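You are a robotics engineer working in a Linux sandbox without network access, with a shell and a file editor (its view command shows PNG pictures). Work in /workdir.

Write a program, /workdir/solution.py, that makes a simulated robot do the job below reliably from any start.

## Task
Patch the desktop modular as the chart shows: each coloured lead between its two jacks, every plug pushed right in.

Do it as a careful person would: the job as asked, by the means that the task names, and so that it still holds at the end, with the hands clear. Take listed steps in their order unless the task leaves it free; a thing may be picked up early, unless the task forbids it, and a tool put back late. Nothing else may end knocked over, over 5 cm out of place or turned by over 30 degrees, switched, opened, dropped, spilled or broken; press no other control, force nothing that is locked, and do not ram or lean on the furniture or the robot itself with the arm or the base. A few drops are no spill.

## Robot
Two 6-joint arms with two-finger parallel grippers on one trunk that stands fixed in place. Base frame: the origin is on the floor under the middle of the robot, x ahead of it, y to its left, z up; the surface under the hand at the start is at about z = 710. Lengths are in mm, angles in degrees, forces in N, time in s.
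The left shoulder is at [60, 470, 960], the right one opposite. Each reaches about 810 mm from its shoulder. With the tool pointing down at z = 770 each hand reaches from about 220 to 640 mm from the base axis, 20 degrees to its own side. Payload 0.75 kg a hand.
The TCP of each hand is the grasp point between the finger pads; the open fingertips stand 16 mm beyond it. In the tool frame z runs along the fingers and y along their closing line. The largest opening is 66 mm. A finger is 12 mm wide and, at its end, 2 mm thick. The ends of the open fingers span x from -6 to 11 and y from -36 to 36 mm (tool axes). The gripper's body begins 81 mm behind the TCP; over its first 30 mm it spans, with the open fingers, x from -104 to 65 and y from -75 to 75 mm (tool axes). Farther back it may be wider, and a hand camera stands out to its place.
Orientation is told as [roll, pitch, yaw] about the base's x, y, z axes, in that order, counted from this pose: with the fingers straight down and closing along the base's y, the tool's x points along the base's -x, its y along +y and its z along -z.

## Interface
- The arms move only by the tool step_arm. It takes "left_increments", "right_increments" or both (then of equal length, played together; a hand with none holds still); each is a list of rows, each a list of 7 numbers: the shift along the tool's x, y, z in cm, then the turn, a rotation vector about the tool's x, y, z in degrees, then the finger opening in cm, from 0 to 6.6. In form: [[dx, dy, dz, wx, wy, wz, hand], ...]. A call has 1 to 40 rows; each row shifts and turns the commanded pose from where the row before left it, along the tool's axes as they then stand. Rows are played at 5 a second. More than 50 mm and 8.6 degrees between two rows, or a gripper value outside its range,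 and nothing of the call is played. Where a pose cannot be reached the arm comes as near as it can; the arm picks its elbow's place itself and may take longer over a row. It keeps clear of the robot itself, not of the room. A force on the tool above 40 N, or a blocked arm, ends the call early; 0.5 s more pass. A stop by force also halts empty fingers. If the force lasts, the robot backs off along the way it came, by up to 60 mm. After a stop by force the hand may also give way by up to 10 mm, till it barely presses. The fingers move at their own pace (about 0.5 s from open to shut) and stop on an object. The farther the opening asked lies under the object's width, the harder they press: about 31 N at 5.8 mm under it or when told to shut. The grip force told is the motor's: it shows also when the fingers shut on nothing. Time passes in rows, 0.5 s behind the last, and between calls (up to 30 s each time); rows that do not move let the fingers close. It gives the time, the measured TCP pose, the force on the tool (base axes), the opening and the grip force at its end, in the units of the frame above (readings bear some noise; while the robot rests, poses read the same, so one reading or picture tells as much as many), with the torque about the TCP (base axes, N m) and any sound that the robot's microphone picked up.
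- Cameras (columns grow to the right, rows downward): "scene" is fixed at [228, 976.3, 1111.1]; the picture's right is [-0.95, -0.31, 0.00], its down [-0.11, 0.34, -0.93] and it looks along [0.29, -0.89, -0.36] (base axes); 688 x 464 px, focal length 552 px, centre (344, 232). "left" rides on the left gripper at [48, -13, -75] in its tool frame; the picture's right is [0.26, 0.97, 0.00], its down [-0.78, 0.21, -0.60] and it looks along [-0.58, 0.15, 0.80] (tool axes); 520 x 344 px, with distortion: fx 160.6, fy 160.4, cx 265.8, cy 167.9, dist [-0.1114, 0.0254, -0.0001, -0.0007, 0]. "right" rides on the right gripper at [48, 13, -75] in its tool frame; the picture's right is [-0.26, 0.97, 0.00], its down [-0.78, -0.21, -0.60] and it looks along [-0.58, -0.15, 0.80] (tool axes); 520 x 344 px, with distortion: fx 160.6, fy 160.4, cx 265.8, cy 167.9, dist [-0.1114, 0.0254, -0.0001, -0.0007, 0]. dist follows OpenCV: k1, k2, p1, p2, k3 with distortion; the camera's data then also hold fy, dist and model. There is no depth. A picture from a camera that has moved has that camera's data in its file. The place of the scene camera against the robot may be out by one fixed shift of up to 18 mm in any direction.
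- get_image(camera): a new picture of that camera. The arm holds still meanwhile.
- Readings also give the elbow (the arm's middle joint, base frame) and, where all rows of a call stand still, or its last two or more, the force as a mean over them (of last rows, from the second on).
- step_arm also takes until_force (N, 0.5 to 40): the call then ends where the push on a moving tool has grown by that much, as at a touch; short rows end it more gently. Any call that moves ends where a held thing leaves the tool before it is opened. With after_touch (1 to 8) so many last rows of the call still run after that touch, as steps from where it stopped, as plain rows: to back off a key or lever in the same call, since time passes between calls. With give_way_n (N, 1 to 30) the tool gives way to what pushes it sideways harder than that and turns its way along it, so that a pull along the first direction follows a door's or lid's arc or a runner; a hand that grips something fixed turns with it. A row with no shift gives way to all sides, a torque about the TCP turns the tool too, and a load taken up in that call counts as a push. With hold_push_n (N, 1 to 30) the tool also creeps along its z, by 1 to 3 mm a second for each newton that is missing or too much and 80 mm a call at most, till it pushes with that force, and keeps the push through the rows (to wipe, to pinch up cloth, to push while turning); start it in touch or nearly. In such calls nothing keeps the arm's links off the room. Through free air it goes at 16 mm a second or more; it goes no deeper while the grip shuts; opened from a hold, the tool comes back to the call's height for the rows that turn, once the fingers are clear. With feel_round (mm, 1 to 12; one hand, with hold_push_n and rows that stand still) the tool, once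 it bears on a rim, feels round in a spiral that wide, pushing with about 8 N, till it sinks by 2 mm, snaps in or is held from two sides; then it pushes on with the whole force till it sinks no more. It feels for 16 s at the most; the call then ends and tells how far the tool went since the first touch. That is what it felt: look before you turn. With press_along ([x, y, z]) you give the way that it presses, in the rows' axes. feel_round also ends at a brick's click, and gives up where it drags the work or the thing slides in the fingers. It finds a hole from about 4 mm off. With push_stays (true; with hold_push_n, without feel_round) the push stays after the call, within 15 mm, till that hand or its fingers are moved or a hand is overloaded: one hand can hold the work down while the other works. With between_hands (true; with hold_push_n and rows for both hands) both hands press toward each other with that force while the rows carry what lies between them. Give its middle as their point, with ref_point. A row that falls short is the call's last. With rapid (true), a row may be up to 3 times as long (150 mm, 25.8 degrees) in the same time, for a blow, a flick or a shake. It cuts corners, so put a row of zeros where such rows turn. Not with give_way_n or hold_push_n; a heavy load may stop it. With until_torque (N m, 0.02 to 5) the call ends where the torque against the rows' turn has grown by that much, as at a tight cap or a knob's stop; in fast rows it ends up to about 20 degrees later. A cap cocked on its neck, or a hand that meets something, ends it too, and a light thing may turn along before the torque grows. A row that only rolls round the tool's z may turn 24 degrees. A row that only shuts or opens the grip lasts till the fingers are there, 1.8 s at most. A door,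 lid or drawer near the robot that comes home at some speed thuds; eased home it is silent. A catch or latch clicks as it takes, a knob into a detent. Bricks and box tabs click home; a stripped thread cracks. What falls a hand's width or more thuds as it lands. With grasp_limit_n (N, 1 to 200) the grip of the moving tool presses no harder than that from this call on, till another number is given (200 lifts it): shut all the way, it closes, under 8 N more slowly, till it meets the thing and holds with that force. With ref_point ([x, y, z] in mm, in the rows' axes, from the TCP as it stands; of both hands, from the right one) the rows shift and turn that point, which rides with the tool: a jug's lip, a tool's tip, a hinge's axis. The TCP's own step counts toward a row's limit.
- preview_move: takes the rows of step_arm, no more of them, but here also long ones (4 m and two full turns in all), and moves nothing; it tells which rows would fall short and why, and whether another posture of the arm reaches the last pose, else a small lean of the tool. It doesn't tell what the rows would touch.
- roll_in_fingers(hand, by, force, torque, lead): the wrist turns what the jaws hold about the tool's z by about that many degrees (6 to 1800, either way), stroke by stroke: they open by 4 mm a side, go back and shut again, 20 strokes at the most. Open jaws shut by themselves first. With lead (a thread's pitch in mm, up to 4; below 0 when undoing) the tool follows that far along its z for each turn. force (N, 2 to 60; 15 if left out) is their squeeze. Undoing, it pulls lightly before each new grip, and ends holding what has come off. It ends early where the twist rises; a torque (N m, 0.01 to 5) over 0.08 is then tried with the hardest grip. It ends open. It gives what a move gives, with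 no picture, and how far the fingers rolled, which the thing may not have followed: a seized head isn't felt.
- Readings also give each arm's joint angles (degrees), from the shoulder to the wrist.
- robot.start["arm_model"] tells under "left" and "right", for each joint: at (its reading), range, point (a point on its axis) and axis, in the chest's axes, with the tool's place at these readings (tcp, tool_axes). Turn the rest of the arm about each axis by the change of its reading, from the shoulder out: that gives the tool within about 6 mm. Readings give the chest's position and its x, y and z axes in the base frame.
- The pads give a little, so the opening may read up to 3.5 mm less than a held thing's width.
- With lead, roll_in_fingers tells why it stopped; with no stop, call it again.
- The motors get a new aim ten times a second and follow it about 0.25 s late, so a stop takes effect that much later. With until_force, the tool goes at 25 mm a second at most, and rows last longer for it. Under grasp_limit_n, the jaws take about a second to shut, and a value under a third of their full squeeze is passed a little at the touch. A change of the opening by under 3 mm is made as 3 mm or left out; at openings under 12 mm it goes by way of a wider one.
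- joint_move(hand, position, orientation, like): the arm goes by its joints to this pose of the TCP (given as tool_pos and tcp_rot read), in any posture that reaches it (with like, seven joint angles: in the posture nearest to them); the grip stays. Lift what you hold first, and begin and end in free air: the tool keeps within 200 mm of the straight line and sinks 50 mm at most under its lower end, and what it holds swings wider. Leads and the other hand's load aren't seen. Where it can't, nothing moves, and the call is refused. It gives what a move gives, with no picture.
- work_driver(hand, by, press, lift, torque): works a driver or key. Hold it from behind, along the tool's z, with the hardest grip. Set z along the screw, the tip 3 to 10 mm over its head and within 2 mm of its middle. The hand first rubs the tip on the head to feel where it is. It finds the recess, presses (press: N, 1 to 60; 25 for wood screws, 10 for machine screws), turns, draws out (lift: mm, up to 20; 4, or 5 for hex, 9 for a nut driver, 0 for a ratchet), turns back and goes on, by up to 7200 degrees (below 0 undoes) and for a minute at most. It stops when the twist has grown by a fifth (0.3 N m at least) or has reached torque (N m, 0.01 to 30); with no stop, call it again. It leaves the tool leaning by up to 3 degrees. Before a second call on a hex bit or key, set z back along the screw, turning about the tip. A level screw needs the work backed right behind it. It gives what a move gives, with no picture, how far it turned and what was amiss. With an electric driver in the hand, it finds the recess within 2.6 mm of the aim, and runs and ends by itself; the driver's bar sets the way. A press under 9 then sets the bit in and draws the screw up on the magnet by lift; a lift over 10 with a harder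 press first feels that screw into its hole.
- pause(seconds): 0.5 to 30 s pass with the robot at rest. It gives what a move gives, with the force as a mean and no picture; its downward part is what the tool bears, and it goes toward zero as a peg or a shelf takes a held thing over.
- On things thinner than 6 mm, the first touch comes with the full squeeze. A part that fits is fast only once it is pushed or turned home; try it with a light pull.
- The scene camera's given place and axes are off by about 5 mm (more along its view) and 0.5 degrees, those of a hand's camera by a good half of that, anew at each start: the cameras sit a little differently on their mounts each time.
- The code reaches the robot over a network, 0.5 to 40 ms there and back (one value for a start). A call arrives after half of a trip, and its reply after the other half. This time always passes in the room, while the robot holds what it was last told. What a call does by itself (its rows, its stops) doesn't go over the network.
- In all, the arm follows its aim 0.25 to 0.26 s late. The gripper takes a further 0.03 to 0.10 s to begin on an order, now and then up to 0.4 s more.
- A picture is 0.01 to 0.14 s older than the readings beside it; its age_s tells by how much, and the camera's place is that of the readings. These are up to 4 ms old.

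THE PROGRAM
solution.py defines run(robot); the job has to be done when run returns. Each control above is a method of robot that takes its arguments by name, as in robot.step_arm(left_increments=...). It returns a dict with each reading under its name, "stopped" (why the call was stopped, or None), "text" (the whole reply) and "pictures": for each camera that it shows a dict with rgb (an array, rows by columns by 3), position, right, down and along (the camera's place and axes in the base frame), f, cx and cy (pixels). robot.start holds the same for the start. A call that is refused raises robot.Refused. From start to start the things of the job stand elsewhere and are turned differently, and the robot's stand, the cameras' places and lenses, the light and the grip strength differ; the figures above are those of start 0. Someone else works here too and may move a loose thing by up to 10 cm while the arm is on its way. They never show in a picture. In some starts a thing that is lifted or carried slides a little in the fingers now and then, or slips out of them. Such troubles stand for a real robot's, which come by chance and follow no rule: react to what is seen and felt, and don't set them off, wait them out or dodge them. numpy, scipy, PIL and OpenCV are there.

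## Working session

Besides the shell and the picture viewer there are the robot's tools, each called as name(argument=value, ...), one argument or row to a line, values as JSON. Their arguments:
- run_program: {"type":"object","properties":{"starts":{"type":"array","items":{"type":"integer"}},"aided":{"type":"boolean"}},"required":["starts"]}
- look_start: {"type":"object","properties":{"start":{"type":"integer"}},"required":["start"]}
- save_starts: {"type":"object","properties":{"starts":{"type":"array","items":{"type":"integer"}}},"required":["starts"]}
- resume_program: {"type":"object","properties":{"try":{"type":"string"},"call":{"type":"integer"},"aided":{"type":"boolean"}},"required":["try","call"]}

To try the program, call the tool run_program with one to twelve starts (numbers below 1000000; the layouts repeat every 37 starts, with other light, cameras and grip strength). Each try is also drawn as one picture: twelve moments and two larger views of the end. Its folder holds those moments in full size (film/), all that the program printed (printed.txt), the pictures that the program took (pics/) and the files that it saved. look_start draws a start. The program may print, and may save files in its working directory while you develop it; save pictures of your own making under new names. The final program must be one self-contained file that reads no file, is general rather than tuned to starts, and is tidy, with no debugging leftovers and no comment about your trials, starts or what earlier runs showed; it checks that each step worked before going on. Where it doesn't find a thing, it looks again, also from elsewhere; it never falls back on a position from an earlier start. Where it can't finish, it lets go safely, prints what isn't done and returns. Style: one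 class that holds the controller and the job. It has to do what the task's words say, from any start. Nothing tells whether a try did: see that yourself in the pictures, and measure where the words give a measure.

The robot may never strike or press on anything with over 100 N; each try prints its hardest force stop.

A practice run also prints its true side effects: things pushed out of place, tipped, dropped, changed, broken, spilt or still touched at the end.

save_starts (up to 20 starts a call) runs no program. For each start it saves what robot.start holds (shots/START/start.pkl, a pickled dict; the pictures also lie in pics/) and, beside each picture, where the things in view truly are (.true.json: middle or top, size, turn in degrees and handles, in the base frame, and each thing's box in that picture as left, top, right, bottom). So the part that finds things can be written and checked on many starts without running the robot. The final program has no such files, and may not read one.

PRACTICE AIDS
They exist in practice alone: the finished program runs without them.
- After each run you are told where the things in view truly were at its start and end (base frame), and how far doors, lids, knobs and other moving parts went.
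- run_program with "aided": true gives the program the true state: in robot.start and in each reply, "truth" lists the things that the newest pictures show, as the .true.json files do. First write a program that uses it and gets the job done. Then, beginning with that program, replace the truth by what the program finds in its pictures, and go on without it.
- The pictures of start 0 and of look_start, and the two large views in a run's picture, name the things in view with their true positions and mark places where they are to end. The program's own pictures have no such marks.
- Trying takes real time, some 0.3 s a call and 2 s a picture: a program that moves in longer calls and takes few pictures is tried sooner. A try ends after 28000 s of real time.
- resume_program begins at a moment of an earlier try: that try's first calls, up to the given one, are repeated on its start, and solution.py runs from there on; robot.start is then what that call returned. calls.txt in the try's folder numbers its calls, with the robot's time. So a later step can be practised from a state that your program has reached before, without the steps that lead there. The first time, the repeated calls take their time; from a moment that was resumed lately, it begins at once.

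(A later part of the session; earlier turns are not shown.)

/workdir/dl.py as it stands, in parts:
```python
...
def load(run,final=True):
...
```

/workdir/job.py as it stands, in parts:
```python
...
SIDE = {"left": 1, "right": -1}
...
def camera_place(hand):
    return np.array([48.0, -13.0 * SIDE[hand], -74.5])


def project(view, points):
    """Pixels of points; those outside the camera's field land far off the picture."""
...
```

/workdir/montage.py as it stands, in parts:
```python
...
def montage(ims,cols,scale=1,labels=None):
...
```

run_program(
  starts=[300,301,302,303,304,305,306,307,308,309,310,311],
)

```text
start 300: the program ran to its end; ended at 1805 s after 1247 calls; force stops 0; side effects: none; picture: runs/038_start300/film.png
truly, at the start (base frame, mm): blue patch lead middle [497.0, 290.0, 713.0]; blue patch plug middle [626.0, 338.0, 717.0], turned -60.0 degrees; blue patch plug middle [646.0, 303.0, 717.0], turned -60.0 degrees; orange patch lead middle [409.0, 243.0, 713.0]; orange patch plug middle [558.0, 251.0, 717.0], turned -95.0 degrees; orange patch plug middle [554.0, 211.0, 717.0], turned -95.0 degrees; yellow patch lead middle [450.0, 137.0, 713.0]; yellow patch plug middle [595.0, 169.0, 717.0], turned -85.0 degrees; yellow patch plug middle [599.0, 129.0, 717.0], turned -85.0 degrees; purple patch lead middle [438.0, -360.0, 713.0]; purple patch plug middle [584.0, -337.0, 717.0], turned -89.0 degrees; purple patch plug middle [585.0, -377.0, 717.0], turned -88.0 degrees; green patch lead middle [571.0, -395.0, 713.0]; green patch plug middle [716.0, -398.0, 717.0], turned -126.0 degrees; green patch plug middle [693.0, -431.0, 717.0], turned -126.0 degrees; red patch lead middle [475.0, -618.0, 713.0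]
truly, at the end (base frame, mm): blue patch lead middle [479.0, -142.0, 798.0]; blue patch plug middle [435.0, -133.0, 754.0], turned 92.0 degrees; blue patch plug middle [391.0, -72.0, 754.0], turned -82.0 degrees; orange patch lead middle [499.0, -157.0, 800.0]; orange patch plug middle [393.0, -134.0, 754.0], turned 162.0 degrees; orange patch plug middle [480.0, -255.0, 754.0], turned 117.0 degrees; yellow patch lead middle [516.0, 28.0, 784.0]; yellow patch plug middle [429.0, 53.0, 754.0], turned 111.0 degrees; yellow patch plug middle [472.0, -8.0, 754.0], turned 22.0 degrees; purple patch lead middle [436.0, -163.0, 823.0]; purple patch plug middle [394.0, -196.0, 754.0], turned -164.0 degrees; purple patch plug middle [438.0, -256.0, 754.0], turned 82.0 degrees; green patch lead middle [449.0, -84.0, 811.0]; green patch plug middle [478.0, -193.0, 754.0], turned -134.0 degrees; green patch plug middle [387.0, 52.0, 754.0], turned 15.0 degrees; red patch lead middle [440.0, -110.0, 780.0]
All leads are patched.

start 301: the program ran to its end; ended at 1784 s after 1261 calls; force stops 0; side effects: none; picture: runs/038_start301/film.png
truly, at the start (base frame, mm): blue patch lead middle [402.0, 458.0, 713.0]; blue patch plug middle [547.0, 428.0, 717.0], turned -110.0 degrees; blue patch plug middle [534.0, 390.0, 717.0], turned -110.0 degrees; orange patch lead middle [501.0, 283.0, 713.0]; orange patch plug middle [646.0, 314.0, 717.0], turned -86.0 degrees; orange patch plug middle [649.0, 274.0, 717.0], turned -86.0 degrees; yellow patch lead middle [501.0, 213.0, 713.0]; yellow patch plug middle [648.0, 231.0, 717.0], turned -91.0 degrees; yellow patch plug middle [648.0, 191.0, 717.0], turned -91.0 degrees; purple patch lead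 middle [466.0, -289.0, 713.0]; purple patch plug middle [615.0, -288.0, 717.0], turned -101.0 degrees; purple patch plug middle [607.0, -327.0, 717.0], turned -101.0 degrees; green patch lead middle [587.0, -366.0, 713.0]; green patch plug middle [732.0, -328.0, 717.0], turned -87.0 degrees; green patch plug middle [734.0, -368.0, 717.0], turned -87.0 degrees; red patch lead middle [561.0, -506.0, 713.0]
truly, at the end (base frame, mm): blue patch lead middle [526.0, -19.0, 811.0]; blue patch plug middle [439.0, -21.0, 754.0], turned 165.0 degrees; blue patch plug middle [482.0, -82.0, 754.0], turned 121.0 degrees; orange patch lead middle [513.0, -94.0, 797.0]; orange patch plug middle [440.0, -83.0, 754.0], turned 130.0 degrees; orange patch plug middle [528.0, -204.0, 754.0], turned 112.0 degrees; yellow patch lead middle [451.0, 28.0, 777.0]; yellow patch plug middle [477.0, 104.0, 754.0], turned 117.0 degrees; yellow patch plug middle [521.0, 43.0, 754.0], turned -14.0 degrees; purple patch lead middle [461.0, -132.0, 812.0]; purple patch plug middle [442.0, -145.0, 754.0], turned -161.0 degrees; purple patch plug middle [487.0, -206.0, 754.0], turned 51.0 degrees; green patch lead middle [483.0, -55.0, 804.0]; green patch plug middle [526.0, -142.0, 754.0], turned 76.0 degrees; green patch plug middle [435.0, 102.0, 754.0], turned 143.0 degrees; red patch lead middle [482.0, 41.0, 798.0]
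truly, parts that move: sequencer tempo knob turns from 0 (shut) to 270 (open) degrees: 135 at the start, 135 to 135 on the way, 135 at the end; oscillator tune knob turns from 0 (shut) to 270 (open) degrees: 135 at the start, 135 to 135 on the way, 135 at the end; amplifier gain knob turns from 0 (shut) to 270 (open) degrees: 135 at the start, 135 to 135 on the way, 135 at the end; envelope decay knob turns from 0 (shut) to 270 (open) degrees: 135 at the start, 135 to 135 on the way, 135 at the end; fan speed dial turns from 0 (shut) to 150 (open) degrees: 0 at the start, 0 to 0 on the way, 0 at the end; filter colour knob turns from 0 (shut) to 270 (open) degrees: 135 at the start, 135 to 135 on the way, 135 at the end; recording sign switch turns from 0 (shut) to 38 (open) degrees: -0 at the start, -0 to -0 on the way, -0 at the end
All leads are patched.

start 302: the program ran to its end; ended at 2327 s after 1648 calls; force stops 1, the hardest at 45 N; side effects: none; picture: runs/038_start302/film.png
truly, at the start (base frame, mm): blue patch lead middle [466.0, 393.0, 713.0]; blue patch plug middle [597.0, 438.0, 717.0], turned -62.0 degrees; blue patch plug middle [615.0, 403.0, 717.0], turned -62.0 degrees; orange patch lead middle [361.0, 351.0, 713.0]; orange patch plug middle [509.0, 358.0, 717.0], turned -95.0 degrees; orange patch plug middle [505.0, 319.0, 717.0], turned -95.0 degrees; yellow patch lead middle [368.0, 262.0, 713.0]; yellow patch plug middle [516.0, 278.0, 717.0], turned -92.0 degrees; yellow patch plug middle [515.0, 238.0, 717.0], turned -92.0 degrees; purple patch lead middle [398.0, -265.0, 713.0]; purple patch plug middle [545.0, -244.0, 717.0], turned -90.0 degrees; purple patch plug middle [545.0, -284.0, 717.0],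 turned -90.0 degrees; green patch lead middle [284.0, -317.0, 713.0]; green patch plug middle [432.0, -318.0, 717.0], turned -98.0 degrees; green patch plug middle [426.0, -357.0, 717.0], turned -97.0 degrees; red patch lead middle [496.0, -369.0, 713.0]
truly, at the end (base frame, mm): blue patch lead middle [413.0, -45.0, 782.0]; blue patch plug middle [378.0, 41.0, 754.0], turned 71.0 degrees; blue patch plug middle [411.0, -26.0, 754.0], turned -5.0 degrees; orange patch lead middle [468.0, -67.0, 791.0]; orange patch plug middle [436.0, -154.0, 754.0], turned 156.0 degrees; orange patch plug middle [369.0, -20.0, 754.0], turned -65.0 degrees; yellow patch lead middle [454.0, 132.0, 768.0]; yellow patch plug middle [436.0, 159.0, 754.0], turned 108.0 degrees; yellow patch plug middle [469.0, 91.0, 754.0], turned -17.0 degrees; purple patch lead middle [421.0, -52.0, 816.0]; purple patch plug middle [361.0, -82.0, 754.0], turned -65.0 degrees; purple patch plug middle [395.0, -149.0, 754.0], turned 96.0 degrees; green patch lead middle [417.0, 10.0, 797.0]; green patch plug middle [445.0, -93.0, 754.0], turned 56.0 degrees; green patch plug middle [394.0, 164.0, 754.0], turned 125.0 degrees; red patch lead middle [369.0, 69.0, 784.0]
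All leads are patched.

start 303: the program ran to its end; ended at 1633 s after 1154 calls; force stops 0; side effects: none; picture: runs/038_start303/film.png
truly, at the start (base frame, mm): blue patch lead middle [474.0, 471.0, 713.0]; blue patch plug middle [612.0, 523.0, 717.0], turned -77.0 degrees; blue patch plug middle [621.0, 484.0, 717.0], turned -77.0 degrees; orange patch lead middle [435.0, 404.0, 714.0]; orange patch plug middle [587.0, 421.0, 717.0], turned -92.0 degrees; orange patch plug middle [576.0, 391.0, 717.0], turned -82.0 degrees; yellow patch lead middle [398.0, 358.0, 714.0]; yellow patch plug middle [541.0, 334.0, 717.0], turned -111.0 degrees; yellow patch plug middle [536.0, 297.0, 717.0], turned -107.0 degrees; purple patch lead middle [421.0, -223.0, 713.0]; purple patch plug middle [565.0, -187.0, 717.0], turned -84.0 degrees; purple patch plug middle [569.0, -227.0, 717.0], turned -84.0 degrees; green patch lead middle [462.0, -310.0, 714.0]; green patch plug middle [605.0, -269.0, 717.0], turned -83.0 degrees; red patch lead middle [493.0, -348.0, 714.0]; sequencer tempo knob middle [563.0, 200.0, 749.0], turned to 135.0 degrees (shut 0.0, open 270.0)
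truly, at the end (base frame, mm): blue patch lead middle [510.0, 64.0, 868.0]; blue patch plug middle [465.0, 20.0, 754.0], turned 167.0 degrees; blue patch plug middle [427.0, 84.0, 754.0], turned 77.0 degrees; orange patch lead middle [523.0, -18.0, 793.0]; orange patch plug middle [423.0, 22.0, 754.0], turned -168.0 degrees; orange patch plug middle [499.0, -107.0, 754.0], turned -7.0 degrees; yellow patch lead middle [458.0, 117.0, 782.0]; yellow patch plug middle [477.0, 205.0, 754.0], turned 74.0 degrees; yellow patch plug middle [515.0, 141.0, 754.0], turned -12.0 degrees; purple patch lead middle [501.0, -26.0, 810.0]; purple patch plug middle [419.0, -39.0, 754.0], turned -172.0 degrees; purple patch plug middle [457.0, -104.0, 754.0], turned 92.0 degrees; green patch lead middle [456.0, 46.0, 802.0]; green patch plug middle [435.0, 208.0, 754.0], turned 68.0 degrees; green patch plug middle [503.0, -45.0, 754.0], turned 1.0 degrees; red patch lead middle [541.0, 108.0, 798.0]
truly, parts that move: sequencer tempo knob turns from 0 (shut) to 270 (open) degrees: 135 at the start, 135 to 135 on the way, 135 at the end; oscillator tune knob turns from 0 (shut) to 270 (open) degrees: 135 at the start, 135 to 135 on the way, 135 at the end; filter colour knob turns from 0 (shut) to 270 (open) degrees: 135 at the start, 135 to 135 on the way, 135 at the end; amplifier gain knob turns from 0 (shut) to 270 (open) degrees: 135 at the start, 135 to 135 on the way, 135 at the end; envelope decay knob turns from 0 (shut) to 270 (open) degrees: 135 at the start, 135 to 135 on the way, 135 at the end; wobbler rate knob turns from 0 (shut) to 270 (open) degrees: 135 at the start, 135 to 135 on the way, 135 at the end
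All leads are patched.

start 304: the program ran to its end; ended at 2045 s after 1460 calls; force stops 1, the hardest at 40 N; side effects: none; picture: runs/038_start304/film.png
truly, at the start (base frame, mm): blue patch lead middle [556.0, 262.0, 714.0]; blue patch plug middle [701.0, 262.0, 717.0], turned -90.0 degrees; blue patch plug middle [701.0, 222.0, 717.0], turned -90.0 degrees; orange patch lead middle [450.0, 249.0, 713.0]; orange patch plug middle [597.0, 263.0, 717.0], turned -93.0 degrees; orange patch plug middle [596.0, 223.0, 717.0], turned -92.0 degrees; yellow patch lead middle [333.0, 175.0, 713.0]; yellow patch plug middle [481.0, 184.0, 717.0], turned -95.0 degrees; yellow patch plug middle [478.0, 144.0, 717.0], turned -95.0 degrees; purple patch lead middle [420.0, -365.0, 715.0]; purple patch plug middle [568.0, -343.0, 717.0], turned -88.0 degrees; purple patch plug middle [565.0, -382.0, 717.0], turned -87.0 degrees; green patch lead middle [316.0, -396.0, 714.0]; green patch plug middle [462.0, -416.0, 718.0], turned -107.0 degrees; green patch plug middle [452.0, -458.0, 717.0], turned -107.0 degrees; red patch lead middle [574.0, -440.0, 713.0]
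truly, at the end (base frame, mm): blue patch lead middle [398.0, -91.0, 793.0]; blue patch plug middle [423.0, -138.0, 754.0], turned 135.0 degrees; blue patch plug middle [378.0, -78.0, 754.0], turned -37.0 degrees; orange patch lead middle [451.0, -204.0, 781.0]; orange patch plug middle [381.0, -140.0, 754.0], turned -126.0 degrees; orange patch plug middle [471.0, -259.0, 754.0], turned 83.0 degrees; yellow patch lead middle [413.0, -37.0, 782.0]; yellow patch plug middle [413.0, 48.0, 754.0], turned 74.0 degrees; yellow patch plug middle [459.0, -12.0, 754.0], turned -97.0 degrees; purple patch lead middle [472.0, -196.0, 829.0]; purple patch plug middle [384.0, -202.0, 754.0], turned -162.0 degrees; purple patch plug middle [430.0, -262.0, 754.0], turned -116.0 degrees; green patch lead middle [436.0, -81.0, 816.0]; green patch plug middle [372.0, 45.0, 754.0], turned 17.0 degrees; green patch plug middle [468.0, -197.0, 754.0], turned 11.0 degrees; red patch lead middle [465.0, -19.0, 785.0]
All leads are patched.

start 305: the program ran to its end; ended at 2304 s after 1693 calls; force stops 1, the hardest at 40 N; side effects: none; picture: runs/038_start305/film.png
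truly, at the start (base frame, mm): blue patch lead middle [569.0, 481.0, 713.0]; blue patch plug middle [706.0, 425.0, 717.0], turned -120.0 degrees; blue patch plug middle [686.0, 390.0, 717.0], turned -120.0 degrees; orange patch lead middle [404.0, 333.0, 715.0]; orange patch plug middle [548.0, 367.0, 717.0], turned -84.0 degrees; orange patch plug middle [552.0, 336.0, 717.0], turned -85.0 degrees; yellow patch lead middle [376.0, 302.0, 714.0]; yellow patch plug middle [520.0, 277.0, 717.0], turned -109.0 degrees; yellow patch plug middle [514.0, 246.0, 717.0], turned -104.0 degrees; purple patch lead middle [527.0, -225.0, 713.0]; purple patch plug middle [677.0, -216.0, 717.0], turned -109.0 degrees; purple patch plug middle [664.0, -254.0, 717.0], turned -109.0 degrees; green patch lead middle [385.0, -324.0, 713.0]; green patch plug middle [532.0, -303.0, 717.0], turned -90.0 degrees; green patch plug middle [532.0, -343.0, 717.0], turned -90.0 degrees; red patch lead middle [573.0, -392.0, 713.0]
truly, at the end (base frame, mm): blue patch lead middle [337.0, -43.0, 776.0]; blue patch plug middle [367.0, 31.0, 754.0], turned 109.0 degrees; blue patch plug middle [406.0, -33.0, 754.0], turned -29.0 degrees; orange patch lead middle [468.0, -48.0, 811.0]; orange patch plug middle [364.0, -31.0, 754.0], turned 154.0 degrees; orange patch plug middle [442.0, -159.0, 754.0], turned -164.0 degrees; yellow patch lead middle [429.0, 62.0, 782.0]; yellow patch plug middle [455.0, 89.0, 754.0], turned 177.0 degrees; yellow patch plug middle [416.0, 152.0, 754.0], turned 63.0 degrees; purple patch lead middle [425.0, -121.0, 788.0]; purple patch plug middle [361.0, -93.0, 754.0], turned 163.0 degrees; purple patch plug middle [400.0, -157.0, 754.0], turned 174.0 degrees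; green patch lead middle [429.0, 26.0, 792.0]; green patch plug middle [374.0, 154.0, 754.0], turned -93.0 degrees; green patch plug middle [445.0, -97.0, 754.0], turned -60.0 degrees; red patch lead middle [370.0, 20.0, 776.0]
truly, parts that move: envelope decay knob turns from 0 (shut) to 270 (open) degrees: 135 at the start, 135 to 135 on the way, 135 at the end; amplifier gain knob turns from 0 (shut) to 270 (open) degrees: 135 at the start, 135 to 135 on the way, 135 at the end; filter colour knob turns from 0 (shut) to 270 (open) degrees: 135 at the start, 135 to 135 on the way, 135 at the end; oscillator tune knob turns from 0 (shut) to 270 (open) degrees: 135 at the start, 135 to 135 on the way, 135 at the end; sequencer tempo knob turns from 0 (shut) to 270 (open) degrees: 135 at the start, 135 to 135 on the way, 135 at the end; wobbler rate knob turns from 0 (shut) to 270 (open) degrees: 135 at the start, 135 to 135 on the way, 135 at the end
All leads are patched.

start 306: the program ran to its end; ended at 2044 s after 1395 calls; force stops 2, the hardest at 40 N; side effects: none; picture: runs/038_start306/film.png
truly, at the start (base frame, mm): blue patch lead middle [569.0, 433.0, 716.0]; blue patch plug middle [705.0, 403.0, 717.0], turned -95.0 degrees; blue patch plug middle [701.0, 363.0, 717.0], turned -95.0 degrees; orange patch lead middle [418.0, 359.0, 714.0]; orange patch plug middle [559.0, 409.0, 717.0], turned -77.0 degrees; orange patch plug middle [564.0, 375.0, 717.0], turned -77.0 degrees; yellow patch lead middle [422.0, 310.0, 714.0]; yellow patch plug middle [569.0, 324.0, 717.0], turned -90.0 degrees; yellow patch plug middle [568.0, 289.0, 717.0], turned -90.0 degrees; purple patch lead middle [416.0, -212.0, 713.0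]; purple patch plug middle [563.0, -193.0, 717.0], turned -90.0 degrees; purple patch plug middle [563.0, -233.0, 717.0], turned -90.0 degrees; green patch lead middle [428.0, -291.0, 713.0]; green patch plug middle [575.0, -271.0, 717.0], turned -90.0 degrees; green patch plug middle [575.0, -311.0, 717.0], turned -90.0 degrees; red patch lead middle [319.0, -460.0, 713.0]
truly, at the end (base frame, mm): blue patch lead middle [390.0, -15.0, 787.0]; blue patch plug middle [404.0, 22.0, 754.0], turned -121.0 degrees; blue patch plug middle [369.0, 89.0, 754.0], turned 180.0 degrees; orange patch lead middle [460.0, -11.0, 819.0]; orange patch plug middle [362.0, 27.0, 754.0], turned 152.0 degrees; orange patch plug middle [432.0, -105.0, 754.0], turned -133.0 degrees; yellow patch lead middle [449.0, 180.0, 772.0]; yellow patch plug middle [424.0, 207.0, 754.0], turned 66.0 degrees; yellow patch plug middle [459.0, 141.0, 754.0], turned -45.0 degrees; purple patch lead middle [409.0, -2.0, 815.0]; purple patch plug middle [356.0, -35.0, 754.0], turned -67.0 degrees; purple patch plug middle [391.0, -101.0, 754.0], turned 93.0 degrees; green patch lead middle [455.0, 93.0, 807.0]; green patch plug middle [382.0, 212.0, 754.0], turned 46.0 degrees; green patch plug middle [439.0, -44.0, 754.0], turned 76.0 degrees; red patch lead middle [414.0, 112.0, 767.0]
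All leads are patched.

start 307: the program ran to its end; ended at 2094 s after 1404 calls; force stops 0; side effects: none; picture: runs/038_start307/film.png
truly, at the start (base frame, mm): blue patch lead middle [355.0, 434.0, 715.0]; blue patch plug middle [499.0, 395.0, 717.0], turned -113.0 degrees; blue patch plug middle [482.0, 358.0, 717.0], turned -114.0 degrees; orange patch lead middle [442.0, 366.0, 713.0]; orange patch plug middle [582.0, 319.0, 717.0], turned -116.0 degrees; orange patch plug middle [565.0, 283.0, 717.0], turned -116.0 degrees; yellow patch lead middle [368.0, 199.0, 713.0]; yellow patch plug middle [515.0, 216.0, 717.0], turned -91.0 degrees; yellow patch plug middle [515.0, 176.0, 717.0], turned -91.0 degrees; purple patch lead middle [402.0, -308.0, 713.0]; purple patch plug middle [548.0, -284.0, 717.0], turned -88.0 degrees; purple patch plug middle [550.0, -324.0, 717.0], turned -88.0 degrees; green patch lead middle [300.0, -414.0, 714.0]; green patch plug middle [439.0, -363.0, 717.0], turned -77.0 degrees; green patch plug middle [442.0, -387.0, 717.0], turned -68.0 degrees; red patch lead middle [408.0, -439.0, 714.0]
truly, at the end (base frame, mm): blue patch lead middle [414.0, -50.0, 802.0]; blue patch plug middle [369.0, -87.0, 754.0], turned -169.0 degrees; blue patch plug middle [324.0, -27.0, 754.0], turned 37.0 degrees; orange patch lead middle [376.0, -136.0, 794.0]; orange patch plug middle [327.0, -89.0, 754.0], turned -8.0 degrees; orange patch plug middle [417.0, -208.0, 754.0], turned -141.0 degrees; yellow patch lead middle [390.0, 18.0, 781.0]; yellow patch plug middle [359.0, 99.0, 754.0], turned 98.0 degrees; yellow patch plug middle [404.0, 40.0, 754.0], turned -41.0 degrees; purple patch lead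 middle [408.0, -301.0, 713.0]; purple patch plug middle [554.0, -281.0, 717.0], turned -89.0 degrees; purple patch plug middle [555.0, -296.0, 717.0], turned -84.0 degrees; green patch lead middle [381.0, -18.0, 827.0]; green patch plug middle [317.0, 97.0, 754.0], turned -106.0 degrees; green patch plug middle [414.0, -146.0, 754.0], turned 67.0 degrees; red patch lead middle [413.0, 21.0, 795.0]
Not patched: purple

start 308: the program ran to its end; ended at 1613 s after 1168 calls; force stops 0; side effects: none; picture: runs/038_start308/film.png
truly, at the start (base frame, mm): blue patch lead middle [388.0, 500.0, 713.0]; blue patch plug middle [528.0, 547.0, 717.0], turned -79.0 degrees; blue patch plug middle [536.0, 508.0, 717.0], turned -79.0 degrees; orange patch lead middle [549.0, 404.0, 713.0]; orange patch plug middle [689.0, 446.0, 717.0], turned -76.0 degrees; orange patch plug middle [699.0, 407.0, 717.0], turned -76.0 degrees; yellow patch lead middle [408.0, 350.0, 713.0]; yellow patch plug middle [555.0, 366.0, 717.0], turned -92.0 degrees; yellow patch plug middle [554.0, 326.0, 717.0], turned -92.0 degrees; purple patch lead middle [393.0, -163.0, 713.0]; purple patch plug middle [540.0, -145.0, 717.0], turned -91.0 degrees; purple patch plug middle [539.0, -185.0, 717.0], turned -91.0 degrees; green patch lead middle [433.0, -236.0, 713.0]; green patch plug middle [580.0, -215.0, 717.0], turned -90.0 degrees; green patch plug middle [580.0, -255.0, 717.0], turned -90.0 degrees; red patch lead middle [448.0, -370.0, 713.0]
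truly, at the end (base frame, mm): blue patch lead middle [463.0, 143.0, 803.0]; blue patch plug middle [438.0, 65.0, 754.0], turned -161.0 degrees; blue patch plug middle [398.0, 128.0, 754.0], turned 116.0 degrees; orange patch lead middle [493.0, -9.0, 802.0]; orange patch plug middle [396.0, 66.0, 754.0], turned 103.0 degrees; orange patch plug middle [474.0, -61.0, 754.0], turned 170.0 degrees; yellow patch lead middle [468.0, 223.0, 773.0]; yellow patch plug middle [445.0, 251.0, 754.0], turned 96.0 degrees; yellow patch plug middle [485.0, 187.0, 754.0], turned 4.0 degrees; purple patch lead middle [472.0, 20.0, 838.0]; purple patch plug middle [393.0, 4.0, 754.0], turned -123.0 degrees; purple patch plug middle [432.0, -59.0, 754.0], turned 78.0 degrees; green patch lead middle [480.0, 132.0, 822.0]; green patch plug middle [403.0, 252.0, 754.0], turned 69.0 degrees; green patch plug middle [477.0, 1.0, 754.0], turned 57.0 degrees; red patch lead middle [456.0, 188.0, 787.0]
All leads are patched.

start 309: the program ran to its end; ended at 3673 s after 2558 calls; force stops 0; side effects: none; picture: runs/038_start309/film.png
truly, at the start (base frame, mm): blue patch lead middle [345.0, 421.0, 713.0]; blue patch plug middle [482.0, 478.0, 717.0], turned -75.0 degrees; blue patch plug middle [493.0, 439.0, 717.0], turned -75.0 degrees; orange patch lead middle [382.0, 346.0, 713.0]; orange patch plug middle [529.0, 367.0, 717.0], turned -89.0 degrees; orange patch plug middle [530.0, 327.0, 717.0], turned -89.0 degrees; yellow patch lead middle [447.0, 242.0, 713.0]; yellow patch plug middle [588.0, 281.0, 717.0], turned -78.0 degrees; yellow patch plug middle [597.0, 242.0, 717.0], turned -78.0 degrees; purple patch lead middle [375.0, -302.0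, 713.0]; purple patch plug middle [506.0, -231.0, 717.0], turned -69.0 degrees; purple patch plug middle [520.0, -268.0, 717.0], turned -69.0 degrees; green patch lead middle [491.0, -302.0, 717.0]; green patch plug middle [640.0, -312.0, 717.0], turned -104.0 degrees; green patch plug middle [630.0, -350.0, 717.0], turned -104.0 degrees; red patch lead middle [278.0, -413.0, 713.0]
truly, at the end (base frame, mm): blue patch lead middle [340.0, -17.0, 769.0]; blue patch plug middle [378.0, -23.0, 754.0], turned -122.0 degrees; blue patch plug middle [335.0, 38.0, 754.0], turned 55.0 degrees; orange patch lead middle [378.0, -58.0, 772.0]; orange patch plug middle [424.0, -146.0, 754.0], turned 172.0 degrees; orange patch plug middle [336.0, -25.0, 754.0], turned -130.0 degrees; yellow patch lead middle [423.0, 103.0, 776.0]; yellow patch plug middle [373.0, 162.0, 754.0], turned 48.0 degrees; yellow patch plug middle [417.0, 102.0, 754.0], turned -71.0 degrees; purple patch lead middle [380.0, -36.0, 798.0]; purple patch plug middle [382.0, -147.0, 754.0], turned 96.0 degrees; purple patch plug middle [338.0, -87.0, 754.0], turned 135.0 degrees; green patch lead middle [362.0, 82.0, 775.0]; green patch plug middle [331.0, 161.0, 754.0], turned 161.0 degrees; green patch plug middle [422.0, -84.0, 754.0], turned 159.0 degrees; red patch lead middle [358.0, 82.0, 776.0]
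truly, parts that move: wobbler rate knob turns from 0 (shut) to 270 (open) degrees: 135 at the start, 135 to 135 on the way, 135 at the end; sequencer tempo knob turns from 0 (shut) to 270 (open) degrees: 135 at the start, 135 to 135 on the way, 135 at the end; filter colour knob turns from 0 (shut) to 270 (open) degrees: 135 at the start, 135 to 135 on the way, 135 at the end; amplifier gain knob turns from 0 (shut) to 270 (open) degrees: 135 at the start, 135 to 135 on the way, 135 at the end; envelope decay knob turns from 0 (shut) to 270 (open) degrees: 135 at the start, 135 to 135 on the way, 135 at the end; oscillator tune knob turns from 0 (shut) to 270 (open) degrees: 135 at the start, 135 to 135 on the way, 135 at the end
All leads are patched.

start 310: the program ran to its end; ended at 1585 s after 1119 calls; force stops 0; side effects: none; picture: runs/038_start310/film.png
truly, at the start (base frame, mm): blue patch lead middle [535.0, 479.0, 713.0]; blue patch plug middle [684.0, 475.0, 717.0], turned -99.0 degrees; blue patch plug middle [677.0, 436.0, 717.0], turned -99.0 degrees; orange patch lead middle [346.0, 406.0, 713.0]; orange patch plug middle [494.0, 412.0, 717.0], turned -95.0 degrees; orange patch plug middle [491.0, 372.0, 717.0], turned -95.0 degrees; yellow patch lead middle [497.0, 293.0, 713.0]; yellow patch plug middle [637.0, 336.0, 717.0], turned -77.0 degrees; yellow patch plug middle [646.0, 297.0, 717.0], turned -77.0 degrees; purple patch lead middle [414.0, -210.0, 713.0]; purple patch plug middle [558.0, -176.0, 717.0], turned -84.0 degrees; purple patch plug middle [562.0, -215.0, 717.0], turned -84.0 degrees; green patch lead middle [520.0, -273.0, 713.0]; green patch plug middle [665.0, -246.0, 717.0], turned -88.0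 degrees; green patch plug middle [667.0, -286.0, 717.0], turned -88.0 degrees; red patch lead middle [379.0, -309.0, 713.0]
truly, at the end (base frame, mm): blue patch lead middle [368.0, 21.0, 785.0]; blue patch plug middle [394.0, 88.0, 754.0], turned 110.0 degrees; blue patch plug middle [436.0, 25.0, 754.0], turned -17.0 degrees; orange patch lead middle [479.0, -20.0, 794.0]; orange patch plug middle [477.0, -99.0, 754.0], turned 144.0 degrees; orange patch plug middle [394.0, 26.0, 754.0], turned -100.0 degrees; yellow patch lead middle [513.0, 182.0, 779.0]; yellow patch plug middle [437.0, 211.0, 754.0], turned 115.0 degrees; yellow patch plug middle [478.0, 149.0, 754.0], turned -82.0 degrees; purple patch lead middle [475.0, -19.0, 826.0]; purple patch plug middle [393.0, -36.0, 754.0], turned -139.0 degrees; purple patch plug middle [435.0, -99.0, 754.0], turned 90.0 degrees; green patch lead middle [435.0, 118.0, 795.0]; green patch plug middle [395.0, 211.0, 754.0], turned 100.0 degrees; green patch plug middle [477.0, -37.0, 754.0], turned 75.0 degrees; red patch lead middle [376.0, 113.0, 778.0]
All leads are patched.

start 311: the program ran to its end; ended at 2037 s after 1435 calls; force stops 0; side effects: none; picture: runs/038_start311/film.png
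truly, at the start (base frame, mm): blue patch lead middle [390.0, 376.0, 713.0]; blue patch plug middle [523.0, 441.0, 717.0], turned -72.0 degrees; blue patch plug middle [536.0, 402.0, 717.0], turned -72.0 degrees; orange patch lead middle [504.0, 398.0, 719.0]; orange patch plug middle [645.0, 358.0, 717.0], turned -112.0 degrees; orange patch plug middle [630.0, 321.0, 717.0], turned -112.0 degrees; yellow patch lead middle [433.0, 255.0, 713.0]; yellow patch plug middle [580.0, 275.0, 717.0], turned -90.0 degrees; yellow patch plug middle [580.0, 235.0, 717.0], turned -90.0 degrees; purple patch lead middle [506.0, -277.0, 713.0]; purple patch plug middle [640.0, -230.0, 717.0], turned -67.0 degrees; purple patch plug middle [656.0, -267.0, 717.0], turned -67.0 degrees; green patch lead middle [339.0, -386.0, 713.0]; green patch plug middle [467.0, -310.0, 717.0], turned -67.0 degrees; green patch plug middle [482.0, -347.0, 717.0], turned -67.0 degrees; red patch lead middle [363.0, -462.0, 713.0]
truly, at the end (base frame, mm): blue patch lead middle [399.0, 42.0, 812.0]; blue patch plug middle [409.0, -26.0, 754.0], turned 120.0 degrees; blue patch plug middle [369.0, 37.0, 754.0], turned 91.0 degrees; orange patch lead middle [403.0, -71.0, 773.0]; orange patch plug middle [446.0, -152.0, 754.0], turned -176.0 degrees; orange patch plug middle [367.0, -24.0, 754.0], turned 140.0 degrees; yellow patch lead middle [432.0, 132.0, 774.0]; yellow patch plug middle [416.0, 160.0, 754.0], turned 96.0 degrees; yellow patch plug middle [456.0, 97.0, 754.0], turned -34.0 degrees; purple patch lead middle [341.0, -96.0, 764.0]; purple patch plug middle [365.0, -86.0, 754.0], turned 141.0 degrees; purple patch plug middle [404.0, -150.0, 754.0], turned 44.0 degrees;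 green patch lead middle [367.0, 33.0, 783.0]; green patch plug middle [449.0, -89.0, 754.0], turned 70.0 degrees; green patch plug middle [374.0, 162.0, 754.0], turned 52.0 degrees; red patch lead middle [449.0, 73.0, 805.0]
All leads are patched.
```

```bash
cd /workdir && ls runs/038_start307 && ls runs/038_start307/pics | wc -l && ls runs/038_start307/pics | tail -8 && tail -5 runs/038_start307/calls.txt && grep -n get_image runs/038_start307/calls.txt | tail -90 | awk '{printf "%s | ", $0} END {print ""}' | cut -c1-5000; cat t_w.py
```

```text
calls.txt
film
film.png
pics
printed.txt
solution.py
510
973_right.json
973_right.png
975_right.json
975_right.png
983_right.json
983_right.png
989_right.json
989_right.png
1400 2087.6 s step_arm
1401 2087.6 s get_image
1402 2089.5 s step_arm
1403 2089.5 s get_image
1404 2093.6 s step_arm
1160:1160 1726.7 s get_image | 1162:1162 1731.9 s get_image | 1164:1164 1735.8 s get_image | 1166:1166 1738.0 s get_image | 1168:1168 1742.2 s get_image | 1174:1174 1751.7 s get_image | 1176:1176 1754.1 s get_image | 1179:1179 1758.5 s get_image | 1185:1185 1765.9 s get_image | 1187:1187 1768.4 s get_image | 1189:1189 1772.1 s get_image | 1191:1191 1777.5 s get_image | 1193:1193 1779.9 s get_image | 1195:1195 1781.9 s get_image | 1198:1198 1788.9 s get_image | 1200:1200 1790.7 s get_image | 1202:1202 1792.7 s get_image | 1204:1204 1795.1 s get_image | 1206:1206 1797.4 s get_image | 1212:1212 1803.7 s get_image | 1214:1214 1808.9 s get_image | 1216:1216 1812.9 s get_image | 1218:1218 1815.0 s get_image | 1220:1220 1819.2 s get_image | 1226:1226 1828.6 s get_image | 1228:1228 1831.1 s get_image | 1231:1231 1835.5 s get_image | 1237:1237 1843.1 s get_image | 1239:1239 1845.6 s get_image | 1241:1241 1849.3 s get_image | 1243:1243 1854.6 s get_image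 | 1245:1245 1857.1 s get_image | 1247:1247 1859.1 s get_image | 1250:1250 1866.1 s get_image | 1252:1252 1868.1 s get_image | 1254:1254 1870.1 s get_image | 1256:1256 1872.6 s get_image | 1258:1258 1874.8 s get_image | 1264:1264 1881.4 s get_image | 1266:1266 1886.6 s get_image | 1268:1268 1890.5 s get_image | 1270:1270 1892.6 s get_image | 1272:1272 1896.8 s get_image | 1278:1278 1906.3 s get_image | 1280:1280 1909.0 s get_image | 1283:1283 1913.4 s get_image | 1289:1289 1921.1 s get_image | 1291:1291 1923.6 s get_image | 1293:1293 1927.3 s get_image | 1295:1295 1932.6 s get_image | 1297:1297 1935.0 s get_image | 1299:1299 1937.0 s get_image | 1302:1302 1943.8 s get_image | 1304:1304 1945.8 s get_image | 1306:1306 1947.8 s get_image | 1308:1308 1950.2 s get_image | 1310:1310 1952.4 s get_image | 1316:1316 1959.0 s get_image | 1318:1318 1964.2 s get_image | 1320:1320 1968.1 s get_image | 1322:1322 1970.2 s get_image | 1324:1324 1974.4 s get_image | 1330:1330 1983.7 s get_image | 1332:1332 1986.1 s get_image | 1335:1335 1990.4 s get_image | 1341:1341 1998.0 s get_image | 1343:1343 2000.4 s get_image | 1345:1345 2004.1 s get_image | 1347:1347 2009.5 s get_image | 1349:1349 2011.9 s get_image | 1351:1351 2013.8 s get_image | 1354:1354 2020.2 s get_image | 1356:1356 2022.0 s get_image | 1358:1358 2023.9 s get_image | 1360:1360 2026.2 s get_image | 1362:1362 2028.4 s get_image | 1368:1368 2034.8 s get_image | 1370:1370 2039.9 s get_image | 1372:1372 2043.8 s get_image | 1374:1374 2045.8 s get_image | 1376:1376 2049.9 s get_image | 1382:1382 2059.4 s get_image | 1384:1384 2061.8 s get_image | 1387:1387 2066.1 s get_image | 1393:1393 2073.8 s get_image | 1395:1395 2076.3 s get_image | 1397:1397 2079.9 s get_image | 1399:1399 2085.1 s get_image | 1401:1401 2087.6 s get_image |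 1403:1403 2089.5 s get_image | 
import sys
from dl import *
ims=[];lab=[]
for a in sys.argv[1:]:
    run,n=a.split(':'); run=run if 'start' in run else LAST.split('_')[0]+'_start'+run
    if run!=globals().get('LAST'): b,V=load(run); LAST=run
    v=min(V,key=lambda v:abs(v.n-int(n))); px(v)
    im=(255*(v.rgb[...,::-1]/255)**0.7).astype(np.uint8)[::-1,::-1].copy() if v.tool[1][2,0]<-0.2 else (255*(v.rgb[...,::-1]/255)**0.7).astype(np.uint8).copy()
    ims.append(im[:, 60:460]); lab.append(f'{run[9:]}:{v.n} {v.tag[:8]}')
cv2.imwrite('v.png',montage(ims,3,1,lab))
```

View /workdir/runs/038_start307/film.png

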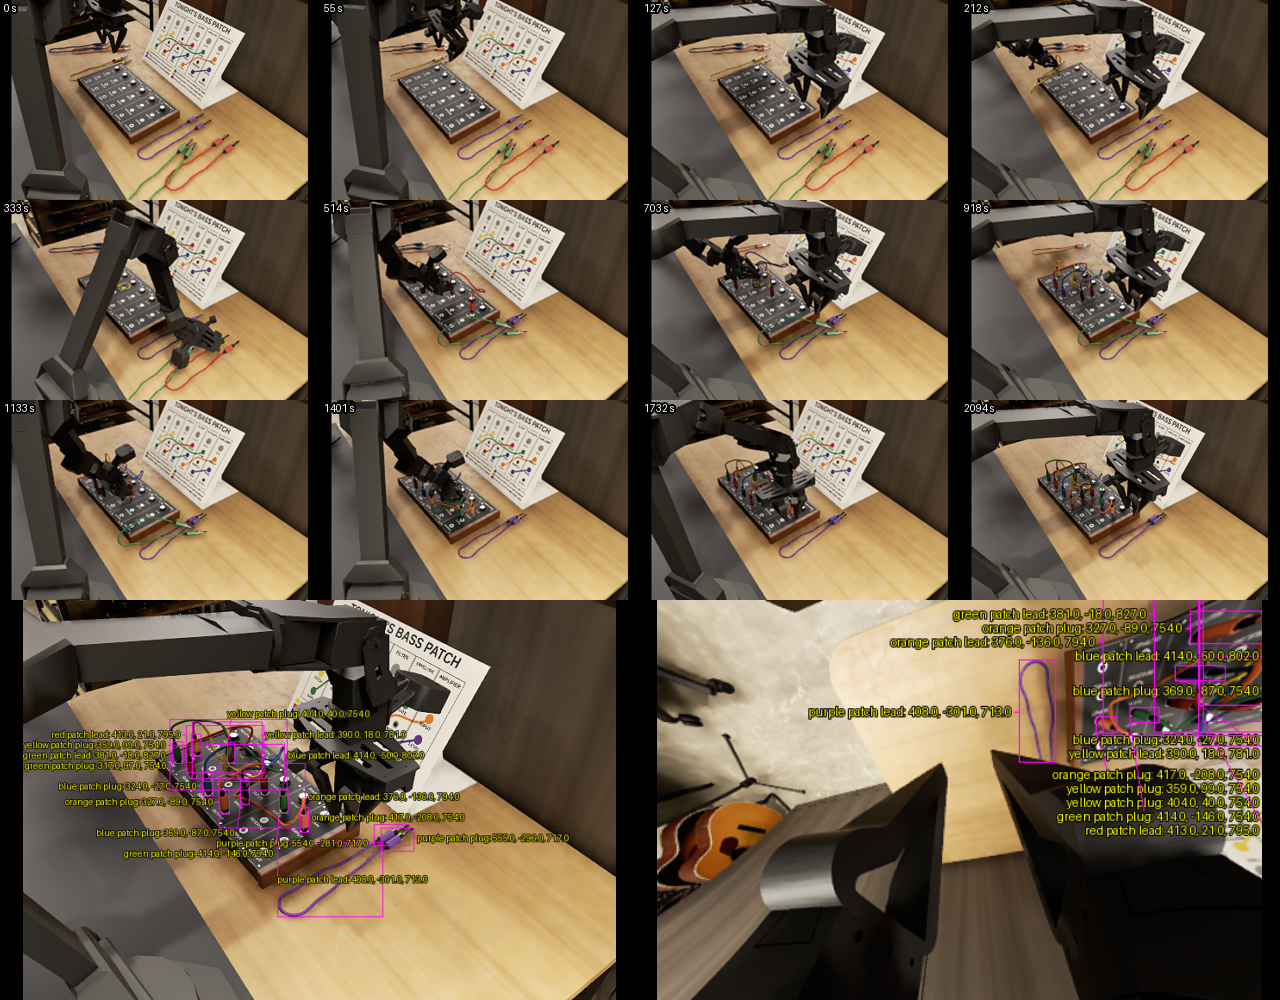

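```bash
cd /workdir && cat dl.py montage.py mkres.py dev_state.py | head -80; cat runs/038_start307/pics/1160_*.json; ls runs/038_start307/pics | grep png | sort -n | awk -F_ '$1>960 && $1<1200' | tr '\n' ' '
```

```text
import pickle,cv2,numpy as np,glob,sys
from job import *
from montage import montage
np.set_printoptions(suppress=True,linewidth=200,precision=2)
def load(run,final=True):
    run=f'runs/{run}' if not run.startswith('runs') else run
    L=pickle.load(open(run+'/log.pkl','rb')); b=Patcher.__new__(Patcher); b.panel=L['panel']; b.errors=L['errors']; b.chart=L['chart']; b.plugged={}; b.calls=L['calls']; b.log=L; b.white=L.get('white',{}); b.standing={}; b.signs=collections.Counter()
    V=[]
    F=sorted([f for f in glob.glob(run+'/pics/*.png') if 'scene' not in f and not f.split('/')[-1].startswith('000')],key=lambda f:int(f.split('/')[-1].split('_')[0])); F=F[len(F)-len(L['views']):]
    for d,f in zip(L['views'],F):
        v=SimpleNamespace(**d); v.file=f; V.append(v); assert v.hand in f
        if final: b.place_camera(v,b.errors[v.hand])
    return b,V
def px(v):
    im=cv2.imread(v.file); v.rgb=im[...,::-1].astype(np.float32); v.free=Patcher.free_of_fingers(v,v.open); return v
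def show(v,gamma=0.8):
    im=(255*(px(v).rgb[...,::-1]/255)**gamma).astype(np.uint8).copy()
    cs,_=cv2.findContours((v.free<0.5).astype(np.uint8),cv2.RETR_LIST,cv2.CHAIN_APPROX_NONE); cv2.drawContours(im,cs,-1,(255,0,255),1); return im
def tplugs(v): return [t for t in (v.truth or []) if t['name'].endswith('plug')]
def scatter(x,y,c=None,w=270,h=190,yl=None,title=''):
    im=np.full((h,w,3),255,np.uint8); x=np.array(x,float); y=np.array(y,float); yl=yl or (y.min()-1e-6,y.max()+1e-6)
    X=lambda a:int(8+(a-x.min())/(np.ptp(x)+1e-9)*(w-16)); Y=lambda a:int(h-8-(a-yl[0])/(yl[1]-yl[0])*(h-16))
    cv2.line(im,(0,Y(0)),(w,Y(0)),(200,200,200)); cv2.line(im,(X(0),0),(X(0),h),(200,200,200)); cv2.rectangle(im,(0,0),(w-1,h-1),(0,0,0))
    for i in range(len(x)): cv2.circle(im,(X(x[i]),Y(y[i])),2,(0,0,220) if c is not None and c[i]>0 else (220,0,0),-1)
    cv2.putText(im,f'{title} x {x.min():.2f}..{x.max():.2f} y {yl[0]:.1f}..{yl[1]:.1f}',(3,12),0,0.38,(0,0,0),1,cv2.LINE_AA); return im
import sys,cv2,numpy as np
def montage(ims,cols,scale=1,labels=None):
    h=max(i.shape[0] for i in ims);w=max(i.shape[1] for i in ims)
    rows=(len(ims)+cols-1)//cols
    M=np.zeros((rows*h,cols*w,3),np.uint8)
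    for k,i in enumerate(ims):
        M[k//cols*h:k//cols*h+i.shape[0],k%cols*w:k%cols*w+i.shape[1]]=i
        if labels: cv2.putText(M,str(labels[k]),(k%cols*w+3,k//cols*h+16),0,0.55,(0,255,255),1,cv2.LINE_AA)
    if scale!=1: M=cv2.resize(M,None,fx=scale,fy=scale,interpolation=cv2.INTER_AREA if scale<1 else cv2.INTER_CUBIC)
    return M
if __name__=='__main__':
    out,cols,scale=sys.argv[1],int(sys.argv[2]),float(sys.argv[3])
    fs=sys.argv[4:]
    cv2.imwrite(out,montage([cv2.imread(f) for f in fs],cols,scale,[f[-26:] for f in fs]))
import sys,pickle,base64,glob
from types import SimpleNamespace
L=pickle.load(open(f'runs/{sys.argv[1]}/log.pkl','rb')); n=max(k for k in L['states'] if k<=int(sys.argv[2])); print('state of call',n)
open('dev_state.py','w').write(f'''import base64
def resumed(robot):
    b = Dev(robot); vars(b).update(pickle.loads(base64.b64decode({base64.b64encode(pickle.dumps(L["states"][n]))!r}))); b.ring_views = []
    return b
''')
import base64
def resumed(robot):
    b = Dev(robot); vars(b).update(pickle.loads(base64.b64decode(b'gASVWQUAAAAAAAB9lCiMA3RhZ5SMCXBsYW5fbW92ZZSMB2NvbW1hbmSUfZQojARsZWZ0lIwWbnVtcHkuX2NvcmUubXVsdGlhcnJheZSMDF9yZWNvbnN0cnVjdJSTlIwFbnVtcHmUjAduZGFycmF5lJOUSwCFlEMBYpSHlFKUKEsBSwOFlGgJjAVkdHlwZZSTlIwCZjiUiYiHlFKUKEsDjAE8lE5OTkr/////Sv////9LAHSUYolDGHJgo3nCsoBA5hTe1rhcX0Ax7hnw8XGPQJR0lGJoCGgLSwCFlGgNh5RSlChLAUsDSwOGlGgViUNIH201PU/44b+w0vcH8DDDP1ktJX4kCuo/9+OAmTpvnD910vUa1I/vPz8ogqflzsS/E1r38od26r+hdrZD6ZWxv0+3bo9s2+G/lHSUYoaUjAVyaWdodJRoCGgLSwCFlGgNh5RSlChLAUsDhZRoFYlDGJxokYcGq3RAvU/0pL6EesCM5CsEQfmOQJR0lGJoCGgLSwCFlGgNh5RSlChLAUsDSwOGlGgViUNIsWhDUfv+77+9M6KgF02NP1GHXHMnI3s/OSlUmPEFjj9JkYeU9/HvP2XBQnL+/6w/JVuAboXFd79/oKIzzQutP42pkjOr8u+/lHSUYoaUdYwEZ3JpcJR9lChoBUdAUIAAAAAAAGghR0BQgAAAAAAAdYwGZXJyb3JzlH2UKGgFaAhoC0sAhZRoDYeUUpQoSwFLDIWUaBWJQ2AXUVVa2HrxP9mQ4Uc5PbQ/oCPcb+z9fL+xjqNzEl78v5kmhYfovOK/tq1BnlTB/z9kbzJPLT7qv1jt7EEpB7Q/0uLD55cS+T+a2FcrnArKv1GF2+oUDbS/31XVRg/Nsb+UdJRiaCFoCGgLSwCFlGgNh5RSlChLAUsMhZRoFYlDYGs2R8gAavI/vKsAWi2i0z9LSaX9n5y/v9hhBmscTQrA594tz6uc4j/Q/YZLhJLyP5cA5WCYUxFAv3ZIX/At/D/4CZor9t4RwOy6rtT8uNS/u8di6BMMsD8Jfj9GhDSsP5R0lGJ1jAVwYW5lbJRoCGgLSwCFlGgNh5RSlChLAUsEhZRoFYlDIMM1JfLPhXhAmCoMAuKdTEAy0EMkNkSHQHP5ykBY2AbAlHSUYowFY2hhcnSUaAaMBnNjYWxhcpSTlGgSjAJmOJSJiIeUUpQoSwNoFk5OTkr/////Sv////9LAHSUYkMIzvW7TyRDhECUhpRSlGhIaEtDCA81FvZiaUtAlIaUUpRoSGhLQwjENH4bT7nrv5SGlFKUh5SMBXdoaXRllH2UKGgFaAhoC0sAhZRoDYeUU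pQoSwFLAoWUaBKMAmY0lImIh5RSlChLA2gWTk5OSv////9K/////0sAdJRiiUMIgJm9PCD6172UdJRiaCFoCGgLSwCFlGgNh5RSlChLAUsChZRoX4lDCACQlDzgy5W9lHSUYnWMBGhlbGSUfZQoaAVOaCFOdYwGcGFya2VklI+UKGghkIwGd2lyaW5nlH2UKIwGeWVsbG93lF2UKEsASwGGlEsBSwCGlGWMBWdyZWVulF2UKEsASwKGlEsESwCGlGWMA3JlZJRdlChLAUsChpRLA0sAhpRljARibHVllF2UKEsCSwKGlEsDSwGGlGWMBm9yYW5nZZRdlChLA0sChpRLBUsAhpRljAZwdXJwbGWUXZQoSwRLAoaUSwVLAYaUZXWMCHN0YW5kaW5nlH2UjAZzZWF0ZWSUj5SMCWxhc3Rfc2VlbpR9lIwIc2V0YmFja3OUjAtjb2xsZWN0aW9uc5SMB0NvdW50ZXKUk5R9lIWUUpSMBnNvdW5kc5RdlHUu'))); b.ring_views = []
    return b
{"position": [477.3, -312.5, 866.1], "right": [-0.0442, -0.9817, -0.1854], "down": [-0.9918, 0.0654, -0.1095], "along": [0.1197, 0.179, -0.9765], "f": 160.6, "cx": 265.8, "cy": 167.9, "fy": 160.4, "dist": [-0.1114, 0.0254, -0.0001, -0.0007, 0], "model": "radial", "age_s": 0.122}971_right.png 973_right.png 975_right.png 983_right.png 989_right.png 1015_right.png 1031_right.png 1045_right.png 1062_right.png 1080_right.png 1088_left.png 1103_left.png 1111_right.png 1151_right.png 1156_right.png 1158_right.png 1160_right.png 1167_right.png 1169_right.png 1172_right.png 1181_right.png 1183_right.png 1185_right.png 1194_right.png 1196_right.png 1198_right.png 
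```

```bash
cd /workdir && cat > cl.py <<'EOF'
# views of a clean run, from the saved pictures alone
import json, glob
from dl import *
def cview(run, n):
    f = glob.glob(f'runs/{run}/pics/{n:03d}_[lr]*.png')[0]; j = json.load(open(f[:-4] + '.json')); hand = 'left' if 'left' in f else 'right'
    u, _, v = np.linalg.svd(np.array([j['right'], j['down'], j['along']], float).T)
    view = SimpleNamespace(hand=hand, n=n, file=f, rgb=cv2.imread(f)[..., ::-1].astype(np.float32), position=np.array(j['position']), axes=u @ v,
                           focal=np.array([j['f'], j['fy']]), centre=np.array([j['cx'], j['cy']]), distortion=np.array(j['dist'], float))
    s = SIDE[hand]; M = np.array([[0.26 * s, 0.97, 0], [-0.78, 0.21 * s, -0.6], [-0.58, 0.15 * s, 0.8]]).T; u, _, v = np.linalg.svd(M); M = u @ v
    axes = view.axes @ M.T; view.tool = (view.position - axes @ camera_place(hand), axes)
    return view
def numbers(run): return sorted(int(f.split('/')[-1].split('_')[0]) for f in glob.glob(f'runs/{run}/pics/*_[lr]*.png'))
EOF
cat > t_c1.py <<'EOF'
from cl import *
run=sys.argv[1]; ims=[];lab=[]
for n in map(int,sys.argv[2:]):
    v=cview(run,n); im=(255*(v.rgb[...,::-1]/255)**0.8).astype(np.uint8)
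    c=project(v,np.array([545,-288,717.])).astype(int); c=np.clip(c,[65,50],[455,294])
    ims.append(cv2.resize(im[c[1]-50:c[1]+50,c[0]-65:c[0]+65],None,fx=3,fy=3,interpolation=cv2.INTER_CUBIC)); lab.append(f'{n} z{v.position[2]:.0f}')
cv2.imwrite('v.png',montage(ims,3,1,lab))
EOF
python3 t_c1.py 038_start307 1151 1156 1158 1160 1167 1169 1172 1181 1183; ls runs/038_start307/pics | grep png | sort -n | awk -F_ '$1>1100' | tr '\n' ' ' | sed 's/.png//g;s/_right/r/g;s/_left/l/g'
```

```text
1103l 1111r 1151r 1156r 1158r 1160r 1167r 1169r 1172r 1181r 1183r 1185r 1194r 1196r 1198r 1208r 1210r 1212r 1214r 1216r 1222r 1225r 1227r 1229r 1231r 1237l 1239l 1242l 1248l 1250l 1252l 1254l 1256l 1258l 1261r 1263r 1265r 1267r 1269r 1275r 1277r 1279r 1281r 1283r 1290l 1292l 1295l 1301l 1303l 1305l 1307l 1309l 1311l 1314r 1316r 1318r 1320r 1322r 1328r 1330r 1332r 1334r 1336r 1342l 1344l 1347l 1354l 1356l 1358l 1360l 1362l 1364l 1367r 1369r 1371r 1373r 1375r 1381r 1383r 1385r 1387r 1389r 1395l 1397l 1400l 1406l 1408l 1410l 1412l 1414l 1416l 1420r 1422r 1424r 1426r 1428r 1434r 1436r 1438r 1440r 1442r 1448l 1450l 1453l 1459l 1461l 1463l 1465l 1467l 1469l 
```

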